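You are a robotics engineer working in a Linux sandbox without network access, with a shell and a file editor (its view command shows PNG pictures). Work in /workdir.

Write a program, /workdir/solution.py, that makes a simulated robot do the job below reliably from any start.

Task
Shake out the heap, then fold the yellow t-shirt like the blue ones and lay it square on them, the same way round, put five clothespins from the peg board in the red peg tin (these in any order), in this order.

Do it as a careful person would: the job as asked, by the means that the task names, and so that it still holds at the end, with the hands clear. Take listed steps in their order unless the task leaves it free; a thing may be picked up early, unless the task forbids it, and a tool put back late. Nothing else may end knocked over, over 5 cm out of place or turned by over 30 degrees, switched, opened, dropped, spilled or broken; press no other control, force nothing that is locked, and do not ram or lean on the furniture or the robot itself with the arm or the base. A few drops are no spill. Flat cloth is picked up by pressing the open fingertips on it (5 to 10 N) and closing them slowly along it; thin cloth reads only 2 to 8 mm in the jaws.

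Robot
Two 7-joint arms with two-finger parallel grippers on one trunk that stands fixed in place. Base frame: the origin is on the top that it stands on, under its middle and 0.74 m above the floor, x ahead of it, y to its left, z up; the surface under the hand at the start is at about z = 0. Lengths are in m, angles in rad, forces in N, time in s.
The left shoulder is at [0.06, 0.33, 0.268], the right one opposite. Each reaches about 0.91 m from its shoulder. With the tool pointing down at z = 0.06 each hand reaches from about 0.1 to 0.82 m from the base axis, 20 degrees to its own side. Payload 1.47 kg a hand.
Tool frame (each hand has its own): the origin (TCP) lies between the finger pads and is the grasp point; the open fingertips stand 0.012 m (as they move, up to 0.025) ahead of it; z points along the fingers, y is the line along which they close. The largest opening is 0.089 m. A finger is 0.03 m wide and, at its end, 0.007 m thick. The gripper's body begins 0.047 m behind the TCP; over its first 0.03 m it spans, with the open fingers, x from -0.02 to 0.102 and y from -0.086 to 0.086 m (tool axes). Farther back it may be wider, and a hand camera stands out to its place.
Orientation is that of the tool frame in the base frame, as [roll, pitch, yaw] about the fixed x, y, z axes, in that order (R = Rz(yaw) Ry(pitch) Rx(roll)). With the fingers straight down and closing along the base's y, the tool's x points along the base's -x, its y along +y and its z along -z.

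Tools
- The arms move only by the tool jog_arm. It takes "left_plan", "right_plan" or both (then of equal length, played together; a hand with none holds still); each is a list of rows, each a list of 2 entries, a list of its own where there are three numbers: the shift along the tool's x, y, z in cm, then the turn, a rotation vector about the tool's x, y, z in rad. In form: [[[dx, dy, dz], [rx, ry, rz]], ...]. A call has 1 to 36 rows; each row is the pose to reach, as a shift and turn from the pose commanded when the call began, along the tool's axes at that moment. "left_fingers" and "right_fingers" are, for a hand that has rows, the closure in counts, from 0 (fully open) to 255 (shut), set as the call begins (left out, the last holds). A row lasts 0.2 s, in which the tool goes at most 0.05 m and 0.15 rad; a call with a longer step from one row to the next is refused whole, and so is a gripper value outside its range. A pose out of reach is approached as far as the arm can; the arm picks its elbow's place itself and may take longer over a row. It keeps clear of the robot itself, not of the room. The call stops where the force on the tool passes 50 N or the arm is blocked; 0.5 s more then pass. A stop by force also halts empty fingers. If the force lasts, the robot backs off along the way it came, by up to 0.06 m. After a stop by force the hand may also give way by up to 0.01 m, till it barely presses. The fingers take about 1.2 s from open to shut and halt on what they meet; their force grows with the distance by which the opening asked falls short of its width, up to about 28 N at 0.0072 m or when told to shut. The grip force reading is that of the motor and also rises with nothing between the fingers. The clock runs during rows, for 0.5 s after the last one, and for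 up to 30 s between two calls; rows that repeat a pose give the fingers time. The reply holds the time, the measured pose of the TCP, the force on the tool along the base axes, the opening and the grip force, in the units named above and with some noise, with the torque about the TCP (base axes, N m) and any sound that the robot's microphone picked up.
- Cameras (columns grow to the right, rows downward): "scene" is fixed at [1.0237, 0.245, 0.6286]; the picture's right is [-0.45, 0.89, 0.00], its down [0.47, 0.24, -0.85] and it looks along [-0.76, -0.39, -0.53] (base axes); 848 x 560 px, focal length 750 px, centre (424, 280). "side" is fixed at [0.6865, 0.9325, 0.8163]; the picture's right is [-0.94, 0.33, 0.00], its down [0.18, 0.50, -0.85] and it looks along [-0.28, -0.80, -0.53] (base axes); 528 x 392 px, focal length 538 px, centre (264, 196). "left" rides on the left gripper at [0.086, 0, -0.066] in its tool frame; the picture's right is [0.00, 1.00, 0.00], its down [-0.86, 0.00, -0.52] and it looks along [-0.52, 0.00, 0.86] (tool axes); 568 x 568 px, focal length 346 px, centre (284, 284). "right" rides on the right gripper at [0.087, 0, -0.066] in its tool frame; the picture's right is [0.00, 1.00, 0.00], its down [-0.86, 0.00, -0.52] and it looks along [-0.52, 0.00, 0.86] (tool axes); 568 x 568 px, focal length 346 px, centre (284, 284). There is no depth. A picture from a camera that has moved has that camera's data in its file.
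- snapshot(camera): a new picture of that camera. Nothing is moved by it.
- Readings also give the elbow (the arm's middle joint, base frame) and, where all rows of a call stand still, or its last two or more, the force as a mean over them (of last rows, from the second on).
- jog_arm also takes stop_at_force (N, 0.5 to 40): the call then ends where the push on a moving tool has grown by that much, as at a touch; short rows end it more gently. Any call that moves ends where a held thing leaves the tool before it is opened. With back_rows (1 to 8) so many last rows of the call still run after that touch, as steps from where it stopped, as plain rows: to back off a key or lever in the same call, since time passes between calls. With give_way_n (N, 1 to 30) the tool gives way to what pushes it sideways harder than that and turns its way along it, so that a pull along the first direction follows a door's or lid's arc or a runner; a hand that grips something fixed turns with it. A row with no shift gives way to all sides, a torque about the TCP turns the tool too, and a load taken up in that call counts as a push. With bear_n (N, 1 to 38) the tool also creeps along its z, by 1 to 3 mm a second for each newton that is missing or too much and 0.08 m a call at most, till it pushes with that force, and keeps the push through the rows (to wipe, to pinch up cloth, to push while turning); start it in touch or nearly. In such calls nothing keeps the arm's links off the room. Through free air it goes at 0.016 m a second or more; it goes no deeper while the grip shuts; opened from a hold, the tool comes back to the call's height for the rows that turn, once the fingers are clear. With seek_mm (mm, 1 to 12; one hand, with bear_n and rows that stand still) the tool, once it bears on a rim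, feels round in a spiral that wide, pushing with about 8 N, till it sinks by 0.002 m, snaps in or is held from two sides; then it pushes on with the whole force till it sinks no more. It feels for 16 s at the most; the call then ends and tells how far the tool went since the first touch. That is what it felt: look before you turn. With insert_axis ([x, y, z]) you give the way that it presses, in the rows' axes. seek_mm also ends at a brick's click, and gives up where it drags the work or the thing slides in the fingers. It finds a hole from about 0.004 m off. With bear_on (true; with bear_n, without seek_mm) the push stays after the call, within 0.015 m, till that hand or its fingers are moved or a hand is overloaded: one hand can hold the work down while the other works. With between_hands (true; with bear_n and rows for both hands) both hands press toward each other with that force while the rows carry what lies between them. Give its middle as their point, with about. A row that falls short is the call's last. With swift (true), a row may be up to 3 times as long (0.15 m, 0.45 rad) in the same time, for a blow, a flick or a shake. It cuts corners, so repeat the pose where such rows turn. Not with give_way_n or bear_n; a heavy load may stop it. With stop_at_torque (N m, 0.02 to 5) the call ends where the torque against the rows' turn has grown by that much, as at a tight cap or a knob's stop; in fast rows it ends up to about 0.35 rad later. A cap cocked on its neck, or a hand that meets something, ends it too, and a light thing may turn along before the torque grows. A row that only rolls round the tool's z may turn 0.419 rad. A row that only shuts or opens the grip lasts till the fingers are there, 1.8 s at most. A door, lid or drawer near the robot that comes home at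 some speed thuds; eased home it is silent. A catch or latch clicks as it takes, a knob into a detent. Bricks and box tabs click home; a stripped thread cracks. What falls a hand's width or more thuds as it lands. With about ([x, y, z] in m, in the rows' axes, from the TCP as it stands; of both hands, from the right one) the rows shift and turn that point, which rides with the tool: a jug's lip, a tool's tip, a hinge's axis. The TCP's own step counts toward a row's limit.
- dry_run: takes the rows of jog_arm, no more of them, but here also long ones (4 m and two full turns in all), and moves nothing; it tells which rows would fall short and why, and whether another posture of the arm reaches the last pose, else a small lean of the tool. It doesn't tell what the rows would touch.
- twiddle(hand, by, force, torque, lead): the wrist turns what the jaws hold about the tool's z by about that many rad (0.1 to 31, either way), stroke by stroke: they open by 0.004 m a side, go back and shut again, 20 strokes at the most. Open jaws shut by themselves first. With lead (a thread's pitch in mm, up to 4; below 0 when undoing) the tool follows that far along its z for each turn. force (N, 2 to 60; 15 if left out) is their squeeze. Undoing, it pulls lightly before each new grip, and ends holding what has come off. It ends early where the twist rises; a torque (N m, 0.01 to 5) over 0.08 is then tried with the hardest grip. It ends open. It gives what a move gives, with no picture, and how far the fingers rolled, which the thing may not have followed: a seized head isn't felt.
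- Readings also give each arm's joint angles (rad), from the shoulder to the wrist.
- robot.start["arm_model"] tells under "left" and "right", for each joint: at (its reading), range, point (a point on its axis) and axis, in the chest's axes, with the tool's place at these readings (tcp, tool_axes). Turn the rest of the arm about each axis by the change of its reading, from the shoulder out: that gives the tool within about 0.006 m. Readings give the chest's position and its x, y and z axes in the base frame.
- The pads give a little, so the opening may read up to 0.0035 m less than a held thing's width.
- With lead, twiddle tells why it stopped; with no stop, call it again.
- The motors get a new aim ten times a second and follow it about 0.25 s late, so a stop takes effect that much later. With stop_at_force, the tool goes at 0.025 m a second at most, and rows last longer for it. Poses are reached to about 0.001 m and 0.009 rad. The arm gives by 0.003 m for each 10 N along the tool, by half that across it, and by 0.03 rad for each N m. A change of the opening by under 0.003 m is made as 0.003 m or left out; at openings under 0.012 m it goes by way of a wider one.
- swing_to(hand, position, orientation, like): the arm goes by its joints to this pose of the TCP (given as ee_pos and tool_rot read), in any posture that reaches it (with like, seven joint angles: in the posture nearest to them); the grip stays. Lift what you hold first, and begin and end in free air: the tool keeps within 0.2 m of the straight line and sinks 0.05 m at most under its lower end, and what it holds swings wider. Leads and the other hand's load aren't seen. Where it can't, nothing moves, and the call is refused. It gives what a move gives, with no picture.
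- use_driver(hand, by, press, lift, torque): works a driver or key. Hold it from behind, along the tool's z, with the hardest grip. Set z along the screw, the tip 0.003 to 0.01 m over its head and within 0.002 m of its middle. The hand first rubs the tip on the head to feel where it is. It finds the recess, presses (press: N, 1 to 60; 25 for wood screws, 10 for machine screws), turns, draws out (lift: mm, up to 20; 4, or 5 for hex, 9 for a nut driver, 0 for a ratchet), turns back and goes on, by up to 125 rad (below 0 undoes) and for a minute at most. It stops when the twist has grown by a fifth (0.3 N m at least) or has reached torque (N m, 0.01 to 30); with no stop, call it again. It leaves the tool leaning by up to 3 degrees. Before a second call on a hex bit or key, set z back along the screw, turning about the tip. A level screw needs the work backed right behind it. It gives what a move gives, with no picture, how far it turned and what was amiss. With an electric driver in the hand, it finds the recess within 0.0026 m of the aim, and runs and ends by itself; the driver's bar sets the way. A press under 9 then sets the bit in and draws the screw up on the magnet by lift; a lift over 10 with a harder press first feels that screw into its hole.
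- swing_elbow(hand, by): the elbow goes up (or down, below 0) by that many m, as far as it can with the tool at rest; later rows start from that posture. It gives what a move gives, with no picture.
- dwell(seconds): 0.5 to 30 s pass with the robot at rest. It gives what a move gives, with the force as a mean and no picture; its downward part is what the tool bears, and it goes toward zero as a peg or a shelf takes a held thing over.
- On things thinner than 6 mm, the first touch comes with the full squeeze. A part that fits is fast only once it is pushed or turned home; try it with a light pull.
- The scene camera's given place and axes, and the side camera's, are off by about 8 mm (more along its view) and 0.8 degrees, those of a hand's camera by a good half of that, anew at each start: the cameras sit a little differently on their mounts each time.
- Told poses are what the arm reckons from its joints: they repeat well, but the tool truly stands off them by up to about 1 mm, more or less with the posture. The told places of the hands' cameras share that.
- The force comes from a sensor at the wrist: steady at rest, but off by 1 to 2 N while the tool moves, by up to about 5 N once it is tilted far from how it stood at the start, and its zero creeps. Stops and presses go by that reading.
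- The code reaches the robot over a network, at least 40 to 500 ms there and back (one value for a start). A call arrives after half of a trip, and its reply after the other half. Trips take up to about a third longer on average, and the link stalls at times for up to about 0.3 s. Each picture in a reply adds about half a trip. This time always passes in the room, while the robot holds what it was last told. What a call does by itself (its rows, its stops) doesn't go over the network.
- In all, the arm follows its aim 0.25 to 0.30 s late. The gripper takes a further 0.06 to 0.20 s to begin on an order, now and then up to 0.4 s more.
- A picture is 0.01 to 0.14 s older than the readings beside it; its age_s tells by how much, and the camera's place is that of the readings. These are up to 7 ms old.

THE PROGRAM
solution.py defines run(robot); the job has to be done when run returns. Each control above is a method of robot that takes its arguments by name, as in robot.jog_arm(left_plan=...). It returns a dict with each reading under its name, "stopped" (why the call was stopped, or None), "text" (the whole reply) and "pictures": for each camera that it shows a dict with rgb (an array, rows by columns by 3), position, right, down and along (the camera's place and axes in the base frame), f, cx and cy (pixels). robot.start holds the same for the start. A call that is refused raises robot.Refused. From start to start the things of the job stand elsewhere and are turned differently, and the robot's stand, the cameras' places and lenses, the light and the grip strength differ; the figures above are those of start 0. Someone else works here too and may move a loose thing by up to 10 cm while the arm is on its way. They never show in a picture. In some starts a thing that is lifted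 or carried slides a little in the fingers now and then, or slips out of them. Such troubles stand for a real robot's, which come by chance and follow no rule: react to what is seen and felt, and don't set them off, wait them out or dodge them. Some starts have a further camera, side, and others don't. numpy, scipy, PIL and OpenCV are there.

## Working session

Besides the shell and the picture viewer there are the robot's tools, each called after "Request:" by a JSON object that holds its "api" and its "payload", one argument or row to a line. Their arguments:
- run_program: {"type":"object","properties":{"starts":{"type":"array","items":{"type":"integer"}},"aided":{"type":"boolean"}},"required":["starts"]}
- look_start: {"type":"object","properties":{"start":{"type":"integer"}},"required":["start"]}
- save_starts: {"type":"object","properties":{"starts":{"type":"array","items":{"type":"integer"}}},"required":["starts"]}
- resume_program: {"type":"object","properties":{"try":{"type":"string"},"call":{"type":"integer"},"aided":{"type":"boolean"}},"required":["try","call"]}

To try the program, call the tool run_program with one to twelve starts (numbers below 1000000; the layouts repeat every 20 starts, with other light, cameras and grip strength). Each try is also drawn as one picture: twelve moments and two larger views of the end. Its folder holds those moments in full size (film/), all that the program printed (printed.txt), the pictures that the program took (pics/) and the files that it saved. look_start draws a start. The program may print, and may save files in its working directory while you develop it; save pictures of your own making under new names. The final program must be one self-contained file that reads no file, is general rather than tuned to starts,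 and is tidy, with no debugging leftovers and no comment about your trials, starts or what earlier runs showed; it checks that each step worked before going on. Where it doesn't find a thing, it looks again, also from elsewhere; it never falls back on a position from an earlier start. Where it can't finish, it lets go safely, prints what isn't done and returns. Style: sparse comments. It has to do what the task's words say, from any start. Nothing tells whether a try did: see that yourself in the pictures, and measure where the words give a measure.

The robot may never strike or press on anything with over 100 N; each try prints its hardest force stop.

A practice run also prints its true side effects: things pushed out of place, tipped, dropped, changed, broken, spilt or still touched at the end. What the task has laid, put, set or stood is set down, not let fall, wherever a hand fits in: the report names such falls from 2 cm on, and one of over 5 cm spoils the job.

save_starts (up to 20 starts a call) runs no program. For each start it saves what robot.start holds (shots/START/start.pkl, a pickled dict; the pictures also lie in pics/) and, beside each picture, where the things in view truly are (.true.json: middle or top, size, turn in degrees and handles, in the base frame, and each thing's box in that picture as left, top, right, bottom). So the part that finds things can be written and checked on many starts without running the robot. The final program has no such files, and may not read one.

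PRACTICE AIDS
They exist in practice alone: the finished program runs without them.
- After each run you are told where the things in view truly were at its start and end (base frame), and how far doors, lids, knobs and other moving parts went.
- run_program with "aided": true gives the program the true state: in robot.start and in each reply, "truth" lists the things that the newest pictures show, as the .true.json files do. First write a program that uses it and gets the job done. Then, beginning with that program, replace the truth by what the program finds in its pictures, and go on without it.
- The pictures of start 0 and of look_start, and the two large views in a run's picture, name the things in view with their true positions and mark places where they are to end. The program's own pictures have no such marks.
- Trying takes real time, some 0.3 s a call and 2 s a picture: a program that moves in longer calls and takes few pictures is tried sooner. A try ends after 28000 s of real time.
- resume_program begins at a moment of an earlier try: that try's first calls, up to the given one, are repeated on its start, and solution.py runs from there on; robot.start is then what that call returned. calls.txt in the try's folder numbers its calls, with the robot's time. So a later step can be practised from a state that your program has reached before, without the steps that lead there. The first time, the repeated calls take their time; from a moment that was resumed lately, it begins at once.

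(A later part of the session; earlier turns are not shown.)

View /workdir/tmp/a.png

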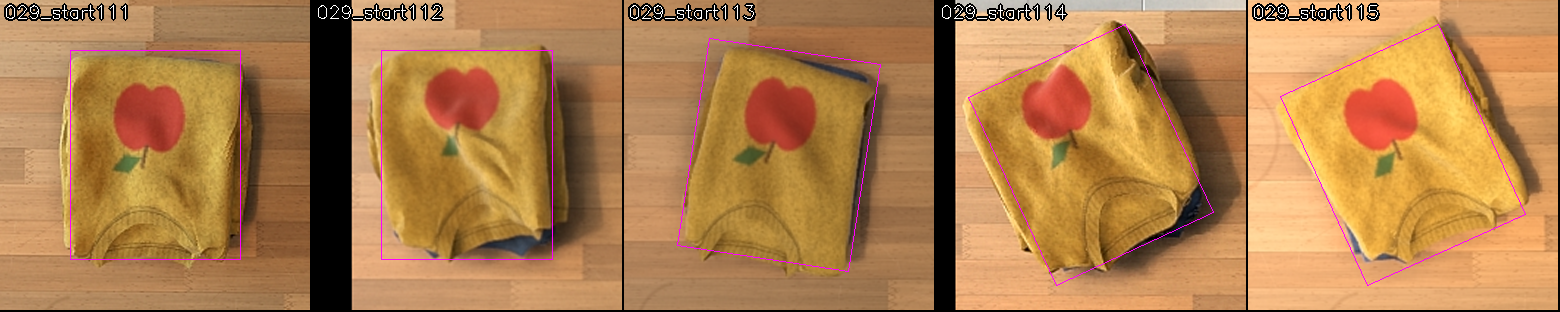

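```bash
cd /workdir/dev; wc -l *.py; cat main.py job.py
```

```text
    16 at.py
   254 base.py
   238 base_v23.py
   244 base_v27.py
    27 cr.py
    56 dbg.py
    22 e1.py
    45 e2.py
   126 e3.py
   123 e4.py
   160 e5.py
   187 e6.py
   216 e7.py
   225 e8.py
    30 e9.py
    27 fa.py
    40 fake.py
    12 fb.py
   211 find.py
   195 find_v27.py
    14 fs.py
    20 hf.py
   534 job.py
   461 job_v23.py
   486 job_v27.py
    38 kin.py
     2 layouts.py
    12 lib.py
    38 main.py
    94 model.py
    13 mp.py
    44 mw.py
   117 peg.py
     8 pegdata.py
    13 pl.py
    17 qd.py
    17 s1.py
     9 sc.py
   181 see.py
    13 show.py
    16 showfit.py
    21 sl.py
    12 st.py
    13 strip.py
     6 sub.py
     9 t.py
     8 t1.py
    13 t2.py
    24 t3.py
     8 tn.py
    16 tw.py
    21 view.py
    23 x1.py
    28 x2.py
    23 x3.py
  4826 total


P = dict(Ws=-0.007, Wh=0.002, skew=0.008, dv=0.01, top=0.019, hin=0.028, slant=0.15, wide=0.004, fan=0.25, turn=-0.01, lead=[-0.007, 0.006], tries=20, high=0.105, pull=2.0, eases=(0, 0.001, 0.003), pegs=True)


def do_shirt(hands):
    """Spread, fold and stack the shirt; start over, with wider margins each time, while the result is not neat."""
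    stacker = Stacker(hands)
    hands.survey()
    stacker.find_pile()
    EASES = P["eases"]  # DBG
    for ease in EASES:
        try:
            cloth, frame = Spreader(hands).run()
            log('FOLD', ease)  # DBG
            Folder(hands, stacker.pile).run(cloth, frame)
            return stacker.run(frame, ease)
        except Mishap as mishap:
            log('redo', mishap)  # DBG
            trouble = mishap
            hands.let_go()
    raise trouble


def run(robot):
    robot = Log(robot)  # DBG
    bot = Bot(robot)
    hands, left_to_do = Hands(bot), "the yellow shirt is not folded and stacked, and the clothespins are not in the tin"
    try:
        do_shirt(hands)
        left_to_do = "not all five clothespins are in the tin"
        if P.get('pegs'):  # DBG
            Pegger(bot).run()
        print("Done.")
    except Mishap as mishap:
        print(f"Not done: {left_to_do} ({mishap}).")
        hands.let_go()
    hands.rest()


LOOK, HANG, HANG_Z = np.array([0.35, 0.18]), np.array([0.45, 0.17]), 0.54
PARK, REST = (np.array([0.44, -0.3, 0.3]), down(0.1)), (np.array([0.3, 0.33, 0.32]), down())
SIDE = {"left": -1, "right": 1}
EASES = (0, 0, 0.001, 0.002, 0.003, 0.004, 0.005, 0.007, 0.012)


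class Hands:
    """Looking at the shirt, pinching it and letting it go."""

    def __init__(self, bot):
        self.bot = bot
        self.room = Room([bot.base[h][:2] for h in HANDS] + [np.zeros(2)])

    def survey(self):
        b = self.bot
        b.go({"left": [([0.4, 0.16, 0.4], down())], "right": [([0.4, -0.25, 0.35], down(0.3))]}, step=0.09)
        self.home()
        self.room.update(b.calibrate("left", LOOK + [0.05, 0], 0.58, -np.pi / 2))

    def home(self):
        self.bot.swing("right", PARK)
        self.bot.swing("left", over(LOOK, 0.6))

    def rest(self):
        b = self.bot
        try:
            b.go({"left": [b.above("left", 0.2), REST], "right": [b.above("right", 0.14), PARK]}, step=0.1)
        except Mishap:
            self.home()

    def picture(self, xy=LOOK, z=0.6):
        b = self.bot
        for _ in range(2):
            try:
                b.go({"left": [b.above("left", 0.13), over(xy, z)], "right": [b.above("right", 0.13), PARK]}, step=0.12, fingers={h: WIDE for h in HANDS}, hold=1)
                break
            except Mishap as mishap:
                log('MISHAP picture', mishap)  # DBG
                self.home()
        pic = b.snap("left")
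        self.room.update(pic)
        for h in HANDS:
            b.raise_elbow(h)
        return pic

    def look(self, xy=LOOK, z=0.004):
        places, best = [xy, [0.45, 0.42], [0.45, -0.02]], None
        for _ in range(3):
            cloth = Cloth(self.picture(places.pop(0)), z)
            if cloth.found and (cloth.whole or best is not None):
                return cloth if best is None or cloth.area > best.area else best
            if cloth.found:
                best = cloth
                places.insert(0, np.clip(cloth.centre - [0.06, 0], [0.3, -0.02], [0.5, 0.5]))
        if best is None:
            raise Mishap("the yellow shirt is not in view")
        return best

    def crowding(self, pose, opening):
        """How deep the hand, in this pose, would stand in other things or in the table."""
        p, R = pose
        rings = ((tip(opening), 0.008), (0.0, 0.017), (-0.024, 0.026))
        fingers = [[x, s * (opening / 2 + out), z] for z, out in rings for x in (-0.017, 0.017) for s in (1, -1)]
        body = [[x, s * y, -0.047] for x, y in ((-0.02, 0.086), (0.02, 0.086), (0.06, 0.04), (0.102, 0.04)) for s in (1, -1)]
        pts = p + np.array(fingers + body) @ R.T
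        depth = np.minimum(0.006 - sample(self.room.to_thing, pts), TIN_TOP + 0.005 - pts[:, 2])
        return max(0, depth.max(), 0.015 - pts[len(fingers):, 2].min(), 0.08 - sample(self.room.posts, pts).min(),
                   -sample(self.room.to_edge, pts[:4]).min())

    def grip(self, h, edge, inward, inset=0.038, width=0.045, extra=None, twists=(0, 0.5, -0.5, 1.0, -1.0, np.pi / 2), pitch=0.0):
        """The best way to pinch the cloth at a point of its edge. The inner finger stays put while the other gathers."""
        b, options = self.bot, []
        for twist in twists:
            axis = turn2(twist) @ inward
            for deeper in (0, 0.012, 0.025, 0.04):
                xy = edge + (max(inset - width / 2, 0.018 * abs(np.sin(twist))) + deeper) * inward
                shift = axis * width / 2 * np.cos(twist)
                az = b.azimuth(h, xy)
                for s in (1, -1):
                    yaw = az + wrap(heading(axis) + s * np.pi / 2 - az)
                    pose = b.tips_at(h, xy, 0.003, yaw, width, True, pitch)
                    g = SimpleNamespace(h=h, xy=xy, shift=shift, at=xy + shift, axis=axis, inward=inward, yaw=yaw, width=width, pitch=pitch, twist=twist)
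                    g.cost = (0.25 * abs(twist) + 15 * deeper + 0.7 * norm(split(pose[1])[1]) + 0.05 * abs(yaw - az) + 4 * max(0, abs(yaw - az) - 2.3)
                              + 300 * self.crowding(pose, width) + 5 * (not b.reaches(h, *pose)) + (extra(g) if extra else 0))
                    options.append(g)
        return min(options, key=lambda g: g.cost)

    def top_grip(self, cloth):
        """A pinch in the middle of the shirt, for when there is no room at its edges."""
        xy = GRID[np.unravel_index(np.argmin(distance(cloth.mask)), cloth.mask.shape)]
        yaw = self.bot.azimuth("left", xy) + 0.01
        return SimpleNamespace(h="left", xy=xy, shift=np.zeros(2), yaw=yaw, width=0.06, pitch=0.0, twist=0, cost=0)

    def pinch(self, *grips, z=0.01, force=7):
        b, hands = self.bot, [g.h for g in grips]
        log('pinch', [(g.h, g.xy, round(g.yaw, 2), round(g.twist, 2), round(g.cost, 2)) for g in grips])  # DBG
        if max(g.cost for g in grips) > 3:
            raise Mishap("no room to pinch the shirt there")
        spot = lambda g, height: b.tips_at(g.h, g.xy, height, g.yaw, g.width, True, g.pitch)
        b.go({g.h: [b.above(g.h, 0.12), spot(g, 0.11), spot(g, z + 0.05)] for g in grips}, step=0.1, fingers={g.h: g.width for g in grips}, hold=1)
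        for h in hands:
            b.clear_mast(h)
        b.tare()
        b.go({g.h: [spot(g, z)] for g in grips}, step=0.03)
        level = b.bear(hands, force)
        b.play({g.h: [(b.cmd[g.h][0] + np.r_[g.shift, 0] * t, b.cmd[g.h][1]) for t in (0.4, 0.8, 1, 1)] for g in grips}, {h: 0 for h in hands}, bear_n=level)
        if not all(b.holds(h) for h in hands):
            raise Mishap("the pinch caught no cloth")

    def release(self, sweeps, opening=0.026, length=0.036):
        """Open a little and brush the gathered cloth out; sweeps gives each hand's direction."""
        b, ways = self.bot, {}
        b.set_fingers(sweeps, opening)
        for h, d in sweeps.items():
            shifts = [np.r_[d * length * t, -0.002] for t in (1, 0.6, 0.3)]
            shift = next((s for s in shifts if self.crowding(b.shifted(h, s), opening + 0.016) == 0), np.zeros(3))
            ways[h] = [b.shifted(h, shift), b.shifted(h, shift + [0, 0, 0.04])]
        b.go(ways, step=0.025)

    def let_go(self):
        """After a mishap: lower what is still held, open, and rise."""
        b = self.bot
        for _ in range(3):
            try:
                high = [h for h in HANDS if b.holds(h) and b.cmd[h][0][2] > 0.15]
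                if len(high) == 1:
                    h, other = high[0], HANDS[high[0] == "left"]
                    clear = PARK if other == "right" else over([0.42, 0.5], 0.5)
                    b.go({other: [b.above(other, 0.13), clear]}, step=0.09, fingers={other: 0.04})
                    b.go({h: [b.tips_at(h, [0.52, 0.17], b.cmd[h][0][2], 0.0), b.tips_at(h, [0.27, 0.14], 0.07, 0.0)]})
                elif high:
                    b.go({h: [(np.r_[b.cmd[h][0][:2], 0.12], b.cmd[h][1])] for h in high})
                shut = [h for h in HANDS if b.asked[h] < 0.02]
                if shut:
                    b.set_fingers(shut, 0.03)
                b.go({h: [b.above(h, 0.16)] for h in HANDS})
                break
            except Mishap:
                b.asked = {h: 0.01 for h in HANDS}
        if not all(b.at_ease(h) for h in HANDS):
            self.home()


class Spreader:
    """From a heap to a shirt that lies flat on its chest, its collar away from the robot."""

    def __init__(self, hands):
        self.hands, self.bot, self.room = hands, hands.bot, hands.room
        self.rng = np.random.default_rng(0)

    def run(self):
        last, laid, relaid, hems = None, None, 0, 0
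        for _ in range(P["tries"]):
            try:
                cloth = self.hands.look()
                fit = Fit(cloth, flat=True)
                flat = fit.score > 0.8 and cloth.area > 0.112
                log('flatfit', round(fit.score, 3))  # DBG
                fit = fit if flat else Fit(cloth)
                known = fit.score > 0.83 and cloth.area > 0.066
                hem = laid and not flat and cloth.hem(*laid, r=0.06)
                swapped = bool(hem) and last == "crosswise"
                hem = hem or ((known or flat) and cloth.hem(*fit.keys[:2], r=0.06 if flat else 0.04))
                corners = [cloth.corner(k, unit(k - cloth.centre), 0.05) for k in fit.keys[::-1]] if known else [None] * 4
                ends, face_up = cloth.ends(), area(cloth.motif) > 0.0006
                log('STATE', last, 'flat', flat, 'score', round(fit.score, 2), 'area', round(cloth.area, 3), 'hem', hem, 'corners', corners, 'len', round(norm(ends[0] - ends[1]), 3), 'up', face_up, tee())  # DBG
                before, last, laid = last, None, None
                if flat and hem and not face_up and fit.up[0] > 0.7:
                    frame = shirt_frame(cloth, fit)
                    sleeves = min(k * frame.uv(sleeve_tip(cloth, frame, k))[0] for k in (-1, 1))
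                    if self.squarely_laid(frame, hem, relaid):
                        if sleeves > (0.185 - 0.005 * relaid if before == "stretch" else 0.228):
                            return cloth, frame
                        if sleeves > 0.175 - 0.005 * relaid and before != "stretch":
                            last = "stretch"
                            self.stretch_sleeves(cloth, frame)
                            continue
                    relaid += 1
                hems = hems + 1 if hem and hems < 5 else 0
                if hems:
                    last, laid = self.by_hem(cloth, *hem, face_up if flat else None, swapped)
                elif all(c is not None for c in corners[:2]) and norm(corners[0] - corners[1]) > 0.26 and before != "sleeves":
                    last = "sleeves"
                    self.by_ends(cloth, *corners[:2])
                elif before == "tip" and norm(ends[0] - ends[1]) > 0.42:
                    last = "ends"
                    self.by_ends(cloth, *ends)
                else:
                    far = [max(ends, key=lambda p: p[0])] if before == "tip" else []
                    self.by_tip(cloth, far + [c for c in corners if c is not None] + cloth.tips())
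                    last = "tip"
            except Mishap as mishap:
                log('MISHAP', mishap)  # DBG
                self.hands.let_go()
        raise Mishap("the shirt could not be spread out")

    def squarely_laid(self, frame, hem, relaid):
        reach, slack = norm(frame.xy(0.075, 0.37) - self.bot.base["right"][:2]), 0.005 * relaid
        log('ready', 'hem', round(norm(hem[0] - hem[1]), 3), 'length', round(frame.l, 3), 'width', round(frame.w, 3), 'reach', round(reach, 3))  # DBG
        return frame.l > 0.4 - slack and frame.w > 0.3 - slack and norm(hem[0] - hem[1]) > 0.29 - slack and reach < 0.73

    def stretch_sleeves(self, cloth, frame):
        """Draw both sleeves outward till the shirt is taut between them."""
        b, tips = self.bot, {h: sleeve_tip(cloth, frame, k) for h, k in SIDE.items()}
        log('sleeves', [frame.uv(p) for p in tips.values()])  # DBG
        grips = [self.hands.grip(h, tips[h], unit(0.25 * frame.v - k * frame.u), inset=0.02, width=0.04) for h, k in SIDE.items()]
        self.hands.pinch(*grips)
        b.go({h: [b.shifted(h, [0, 0, 0.014])] for h in HANDS}, step=0.025)
        out = lambda h, d: b.shifted(h, np.r_[d * SIDE[h] * frame.u, 0])
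        lack = np.array([max(0.262 - k * frame.uv(tips[h])[0], 0.01) for h, k in SIDE.items()])
        room = np.array([next((d for d in np.arange(0, 0.1, 0.005) if self.hands.crowding(out(h, d + 0.005), 0.02)), 0.1) for h in HANDS])
        b.go({h: [out(h, d)] for h, d in zip(HANDS, np.minimum(lack + np.maximum(lack - room, 0)[::-1], room))}, step=0.005, stop_at_force=P["pull"])
        log('check stretch', lack, room, [frame.uv(b.cmd[h][0]) for h in HANDS], [b.force(h) for h in HANDS], [b.opening(h) for h in HANDS])  # DBG
        b.go({h: [b.shifted(h, np.r_[-k * 0.006 * frame.u, -0.005])] for h, k in SIDE.items()})
        self.hands.release({h: k * frame.u for h, k in SIDE.items()}, length=0.03)

    def site(self, shape, span, turns, reach=(), best=0.0, room=0.05):
        """Where to lay a shape, given from the line between the hands, with the most room round it."""
        x, y, a = (m.reshape(-1, 1, 1) for m in np.meshgrid(np.arange(0.16, 0.46, 0.01), np.arange(0.0, 0.36, 0.01), turns))
        o, v, u = np.dstack([x, y]), np.dstack([np.cos(a), np.sin(a)]), np.dstack([np.sin(a), -np.cos(a)])
        at = lambda pts: o + np.array(pts)[:, :1] * u + np.array(pts)[:, 1:] * v
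        rim = np.vstack([shape + (np.roll(shape, 1, 0) - shape) * t for t in (0, 0.25, 0.5, 0.75)])
        grips = at([[s * span / 2, 0] for s in (-1, 1)])
        clear = np.min([sample(self.room.to_thing, at(rim)).min(1), sample(self.room.to_thing, at(rim * [1, 1.08])).min(1) + 0.02,
                        sample(self.room.to_edge, at(rim)).min(1) + 0.03, sample(self.room.to_thing, grips).min(1) - 0.045], 0)
< truncated lines 323-377 >
...ight")[1] - b.force("left")[1]) / 2
        slack = pull()
        while pull() - slack < 1.5:
            self.span += 0.022
            if self.span > 0.54 or not all(b.holds(h) for h in HANDS):
                raise Mishap("the shirt slipped")
            b.go(self.path([(HANG, 0, HANG_Z)]), hold=2)
        log('stretched', round(self.span, 3), round(pull() - slack, 2), 'slack', round(slack, 2), 'from', round(norm(grips[0].at - grips[1].at), 3))  # DBG
        self.span -= (pull() - slack - 0.8) / 200
        b.go(self.path([(HANG, 0, HANG_Z)]))
        self.shake(HANDS)
        return -a0

    def path(self, stations):
        def pose(g, middle, a, z):
            xy = middle - turn2(a)[:, 1] * SIDE[g.h] * self.span / 2
            az = self.bot.azimuth(g.h, xy)
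            return self.bot.tips_at(g.h, xy, z, np.clip(g.aloft + a, az - 2.7, az + 2.7))
        return {g.h: [pose(g, *station) for station in stations] for g in self.grips}

    def lay(self, site, stations, sweep=None):
        self.bot.go(self.path([(site.xy(0, v), site.yaw, z) for v, z in stations]), step=0.055)
        self.hands.release({h: SIDE[h] * site.u if sweep is None else sweep * site.v for h in HANDS})

    def by_ends(self, cloth, p, q):
        self.hang((p, q), (cloth.inward(p), cloth.inward(q)))
        w = self.span / 2
        shape = np.array([[w + 0.03, -0.02], [w + 0.03, 0.03], [0.17, 0.1], [0.17, 0.33]])
        reach = [("left", (-w, 0)), ("right", (w, 0)), ("right", (0.15, 0.3))]
        self.lay(self.site(np.vstack([shape, shape[::-1] * [-1, 1]]), self.span, np.arange(-0.5, 0.21, 0.07), reach), [(0.44, 0.39), (0.22, 0.2), (0, 0.016)])

    def chest_outward(self):
        """Whether the hanging shirt's chest faces away from the robot, turning it toward the scene camera if need be."""
        pic = self.bot.snap("scene")
        toward = pic["position"][:2] - HANG
        askew = heading(toward if toward[0] > 0 else -toward)
        turn = askew - np.clip(askew, -0.95, 0.95)
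        if abs(turn) > 0.1:
            self.bot.go(self.path([(HANG, turn, HANG_Z)]), hold=4)
            pic = self.bot.snap("scene")
            self.bot.go(self.path([(HANG, 0, HANG_Z)]), hold=2)
        return motif_shows(pic, HANG, HANG_Z, turn) == (toward[0] > 0)

    def by_hem(self, cloth, p, q, face_up, swapped):
        """Lay the shirt out from its hem. If its chest would end on top, set the hem down crosswise for the hands to change places."""
        along = unit(q - p)
        inward = np.array([along[1], -along[0]])
        inward *= np.sign(inward @ (cloth.centre - p))
        turned = self.hang((p + 0.018 * along, q - 0.018 * along), (inward, inward), hem=True)
        w = self.span / 2
        reach = [("left", (-w, 0)), ("right", (w, 0))]
        if not swapped and (self.chest_outward() if face_up is None else face_up == ((turn2(turned) @ inward)[0] > 0)):
            shape = np.array([[0.19, 0.04], [0.22, -0.22], [-0.22, -0.22], [-0.19, 0.04]])
            site = self.site(shape, self.span, [1.45, 1.57], reach, best=1.5)
            self.lay(site, [(-0.11, 0.44), (-0.14, 0.17), (0, 0.016)], 1)
            return "crosswise", (site.xy(-0.155, 0.02), site.xy(0.155, 0.02))
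        site = self.site(SHAPE - [0, 0.02], self.span, np.arange(-0.45, 0.21, 0.05), reach + [("right", (0.075, 0.35))], best=-0.1)
        # Trailing the shoulders outward first swings the sleeves to the side that ends on top.
        self.lay(site, [(0.17, 0.46), (0.44, 0.17), (0.47, 0.45), (0.24, 0.23), (0, 0.016)], -1)
        return "hem", (site.xy(-0.155, -0.01), site.xy(0.155, -0.01))


class Folder:
    """Folds the flat shirt: both sides in, then the collar half over the hem half."""

    def __init__(self, hands, pile):
        self.hands, self.bot, self.pile = hands, hands.bot, pile

    def run(self, cloth, frame):
        for k in (-1, 1):
            cloth = self.fold_side(cloth, frame, k)
        for attempt in range(3):
            try:
                return self.fold_in_half(cloth, frame, attempt)
            except Mishap as mishap:
                log('MISHAP', mishap)  # DBG
                self.hands.let_go()
                cloth = self.hands.look()
                if attempt == 2 or np.ptp(frame.uv(cloth.edge)[:, 1]) < 0.37:
                    raise

    def fold_side(self, cloth, frame, k):
        half = self.pile.w / 2
        level = frame.uv(sleeve_tip(cloth, frame, k))[1]
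        for sleeve in (False, True):
            for _ in range(3):
                edge = sleeve_tip(cloth, frame, k) if sleeve else waist(cloth, frame, k)
                u, v = frame.uv(edge)
                log('side', k, sleeve, round(u, 3), round(v, 3))  # DBG
                if k * u < half + 0.026:
                    break
                land = frame.xy(2 * k * (half + P['Ws']) - u, max(v, level) + P['dv']) if sleeve else frame.xy(2 * k * (half + P['Wh']) - u, v)
                try:
                    self.fold_over(edge, land, -k * frame.u, 0.022 if sleeve else 0.016)
                except Mishap as mishap:
                    log('MISHAP', mishap)  # DBG
                    self.hands.let_go()
                cloth = self.hands.look()
            else:
                raise Mishap("a side of the shirt would not fold")
        return cloth

    def fold_over(self, edge, land, inward, low):
        b, h = self.bot, "left"
        g = self.hands.grip(h, edge, inward, inset=0.028, width=0.042)
        self.hands.pinch(g)
        p = g.at
        q = land + (p - edge) - 2 * ((p - edge) @ inward) * inward
        rise = 0.45 * norm(q - p)
        b.go({h: [b.tips_at(h, p + (q - p) * t, z, g.yaw, level=True) for t, z in ((0.05, 0.02), (0.4, max(rise, 0.025)), (0.6, max(rise + 0.005, 0.025)), (1, low))]}, step=0.035)
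        self.hands.release({h: inward * (abs(g.twist) < 0.6)})

    def fold_in_half(self, cloth, frame, misses):
        b, grips, ways = self.bot, [], {}
        u, v = frame.uv(cloth.edge).T
        log('strip', [(round(u[abs(v - t) < 0.004].min(), 3), round(u[abs(v - t) < 0.004].max(), 3)) for t in np.arange(0.03, 0.37, 0.04)], tee())  # DBG
        ends = [frame.xy(np.mean([np.median(u[(abs(v - t) < 0.05) & (k * u > 0.03)]) for k in (1, -1)]), t) for t in (0.08, 0.32)]
        strip = Box(ends[0], ends[1] - ends[0], 0, 0)
        u, v = strip.uv(cloth.edge).T
        collar = np.percentile(v[(abs(u) < 0.07) & (v > 0.2)], 90)
        line = collar - self.pile.l - P['top']
        shoulder = lambda across: v[abs(u - across) < 0.005].max(initial=0)
        half = next((w for w in np.arange(0.074, 0.06, -0.003) if min(shoulder(k * (w + 0.008)) for k in (1, -1)) > collar - 0.04), 0.06)
        log('half', round(half, 3), 'collar', round(collar, 3), 'hem', round(v.min(), 3), 'shoulders', [round(shoulder(k * half), 3) for k in (-1, 1)])  # DBG
        for h, k in SIDE.items():
            inward = turn2(-k * P['slant']) @ -strip.v
            outward = lambda g: 9 * (turn2(g.yaw)[:, 0] @ strip.u * k < 0) - 4 * max(0, abs(g.yaw - b.azimuth(h, g.xy)) - 2.3)
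            edge = strip.xy(k * half, np.clip(shoulder(k * half), collar - 0.035, collar))
            grips.append(self.hands.grip(h, edge, inward, inset=P['hin'] + 0.01 * misses, width=0.045 + 0.008 * misses, extra=outward, twists=(0,), pitch=-0.2))
        apart = lambda h, xy, z, yaw: b.tips_at(h, xy + SIDE[h] * 0.1 * strip.u, z, yaw)
        b.go({g.h: [apart(g.h, g.xy - 0.05 * strip.v, 0.18, g.yaw)] for g in grips}, step=0.1)
        self.hands.pinch(*grips, z=0.014, force=10 if misses else 7)
        for g in grips:
            su, sv = strip.uv(g.at)
            land, rise = strip.xy(su + SIDE[g.h] * P['wide'] + P['skew'], 2 * line - sv), 0.9 * (sv - line)
            az = b.azimuth(g.h, land - 0.04 * strip.v)
            g.land, g.end = land, np.clip(g.yaw + 2 * SIDE[g.h] * P['slant'], az - 2.9, az + 2.9)
            ways[g.h] = [b.tips_at(g.h, g.at + (land - g.at) * t, z, g.yaw + (g.end - g.yaw) * t, pitch=g.pitch) for t, z in ((0.03, 0.025), (0.42, rise), (0.55, rise), (1, 0.026))]
        b.go(ways, step=0.033)
        self.hands.release({h: unit(P['fan'] * k * strip.u - strip.v) for h, k in SIDE.items()}, opening=0.03)
        b.go({g.h: [b.above(g.h, 0.13), apart(g.h, g.land + 0.1 * strip.v, 0.22, g.end)] for g in grips}, step=0.09)


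class Stacker:
    """Slides the folded shirt to a corner of the pile and draws it up onto the pile by its own leading corner."""
    LAG = 0.165

    def __init__(self, hands):
        self.hands, self.bot, self.pile = hands, hands.bot, None

    def find_pile(self):
        xy = self.pile.c if self.pile else np.array([0.5, 0.45])
        for other in ([0.4, 0.3], [0.5, 0.1], [0.35, 0.55], [0.5, 0.45]):
            pic = self.hands.picture(xy, 0.56)
            pile, mask = find_pile(pic), blue_mask(pic)[0]
            if pile and norm(pile.c - xy) < 0.06:
                log('pile', pile.c, round(np.degrees(pile.yaw), 1), round(pile.w, 3), round(pile.l, 3))  # DBG
                first = self.pile or pile
                self.pile = Box(pile.c, max((pile.v, -pile.v, pile.u, -pile.u), key=lambda v: v @ first.v), first.w, first.l)
                return self.pile
            xy = GRID[mask].mean(0) if mask.any() else other
        raise Mishap("the blue pile was not found")

    def packet(self, xy, like, z=0.018):
        cloth = self.hands.look([max(xy[0], 0.35), xy[1]], z)
        box = Box.snug(cloth.pts, like)
        outer = Box.round(cloth.mask, like)  # DBG
        log('packet', box.c, round(np.degrees(box.yaw), 1), 'size', round(box.w, 3), round(box.l, 3), 'outer', round(outer.w, 3), round(outer.l, 3), 'fill', round(cloth.area / box.w / box.l, 3), 'out', round(box.gap(cloth.edge).max(), 3), 'motif', round(area(cloth.motif), 4), box.uv(GRID[cloth.motif].mean(0)), 'creases', round(creases(cloth, box), 3), tee())  # DBG
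        return cloth, box

    def berth(self, pile, packet):
        """Where the packet should lie before it is drawn up."""
        u = (pile.w + packet.w) / 2 + 0.028
        for v in np.arange(-u * packet.l / packet.w, -0.1, 0.005):
            box = Box(pile.xy(u, v), pile.v, packet.w, packet.l)
            if box.gap(self.bot.base["left"]) > 0.08 and norm(box.xy(0, 0.025) - self.bot.base["left"][:2]) > 0.21:
                break
        return box

    def slide(self, packet, goal):
        b, h = self.bot, "left"
        spot = lambda box, z: b.tips_at(h, box.xy(0, 0.025), z, box.yaw, WIDE, True)
        b.go({h: [spot(packet, 0.1), spot(packet, 0.07)]}, step=0.1, fingers={h: WIDE}, hold=1)
        b.tare()
        b.go({h: [spot(packet, 0.025)]}, step=0.03)
        level = b.bear([h], 5)
        b.go({h: [spot(goal, 0.025 + b.cmd[h][0][2] - spot(packet, 0.025)[0][2])]}, step=0.018, bear_n=level)
        b.go({h: [b.above(h, 0.09)]})

    def steer(self, start, end, angle, goal):
        """The waypoint by which a towed packet, trailing at this angle now, arrives trailing at the goal angle."""
        def miss(via, a=angle):
            for leg in (via - start, end - via):
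                a = heading(leg) + 2 * np.arctan(np.tan(wrap(a - heading(leg)) / 2) * np.exp(-norm(leg) / self.LAG))
            return abs(wrap(a - goal))
        return min((end + turn2(goal) @ [-0.2, e] for e in np.arange(-0.05, 0.05, 0.001)), key=miss)

    def tow(self, cloth, packet, pile):
        b, h = self.bot, "left"
        corner = cloth.edge[np.argmax(cloth.edge @ (packet.v - packet.u))]
        inward = unit(packet.c - corner)
        g = self.hands.grip(h, corner, inward, inset=0.045, width=0.06, twists=(0,))
        self.hands.pinch(g, z=0.02)
        turn = wrap(pile.yaw - packet.yaw) + P['turn']
        ahead = turn2(turn) @ -inward
        end = pile.xy(*packet.uv(g.at) + P['lead'])
        via = self.steer(g.at, end, heading(-inward), heading(ahead))
        log('tow', g.at, via, end, 'turn', round(turn, 3))  # DBG
        # Held high over the pile, the packet does not drag the top blue shirt along.
        stations = ((g.at + 0.012 * unit(via - g.at), 0.035, 0), (g.at + 0.04 * unit(via - g.at), 0.066, 0.1), (via, 0.08, 0.5),
                    ((via + end) / 2, P['high'], 0.75), (end - 0.025 * ahead, P['high'], 1), (end - 0.008 * ahead, 0.08, 1), (end, 0.059, 1))
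        b.go({h: [b.tips_at(h, xy, z, g.yaw + turn * t, level=True) for xy, z, t in stations]}, step=0.025)
        b.set_fingers([h], 0.04)
        b.go({h: [b.tips_at(h, end + s * ahead, z, g.yaw + turn, 0.04, True) for s, z in ((0.04, 0.062), (0.05, 0.12))]}, step=0.03)

    def flaw(self, cloth, packet, ease):
        """What keeps the folded shirt from being neat; ease widens the margins."""
        outer, motif = Box.round(cloth.mask, packet.v), GRID[cloth.motif]
        if max(abs(size) for box in (packet, outer) for size in (box.w - self.pile.w, box.l - self.pile.l)) > 0.02 + ease:
            return "the folded shirt has not the size of the blue ones"
        if cloth.area < (0.935 - 2 * ease) * packet.w * packet.l or packet.gap(cloth.edge).max() > 0.014 + ease:
            return "the folded shirt is not square"
        if area(cloth.motif) < 0.0034 - 0.1 * ease or abs(packet.uv(motif.mean(0))[0]) > 0.018 + ease:
            return "the folded shirt does not show its chest in the middle"
        if creases(cloth, packet) > 0.075 + 7 * ease:
            return "the folded shirt is not smooth"

    def misfit(self, cloth, packet, ease):
        """What keeps the folded shirt from lying square on the pile."""
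        uv, half = self.pile.uv(cloth.edge), np.array([self.pile.w, self.pile.l]) / 2
        edges, blue = np.r_[uv.max(0) - half, -uv.min(0) - half], blue_beyond(cloth, packet)
        turn = wrap(packet.yaw - self.pile.yaw)
        log('RESULT off', self.pile.uv(packet.c), 'turn', round(np.degrees(turn), 1), 'edges', edges, 'blue', round(blue, 3), self.flaw(cloth, packet, 0))  # DBG
        if abs(turn) > 0.115 + 10 * ease or max(abs(edges).max(), blue) > 0.02 + ease:
            return "the folded shirt does not lie square on the pile"

    def run(self, frame, ease):
        cloth, packet = self.packet(frame.xy(0, 0.1), frame.v)
        for slides in range(5):
            flaw = self.flaw(cloth, packet, ease + 0.002 * bool(slides))
            if flaw:
                raise Mishap(flaw)
            self.find_pile()
            goal = self.berth(self.pile, packet)
            if slides == 4 or (norm(goal.c - packet.c) < 0.012 and abs(wrap(goal.yaw - packet.yaw)) < 0.08):
                break
            self.slide(packet, goal)
            cloth, packet = self.packet(goal.c, goal.v)
        self.tow(cloth, packet, self.pile)
        cloth, packet = self.packet(self.pile.c, self.pile.v, PILE_TOP + 0.015)
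        flaw = self.misfit(cloth, packet, ease) or self.flaw(cloth, packet, ease)
        if flaw:
            raise Mishap(flaw)
```

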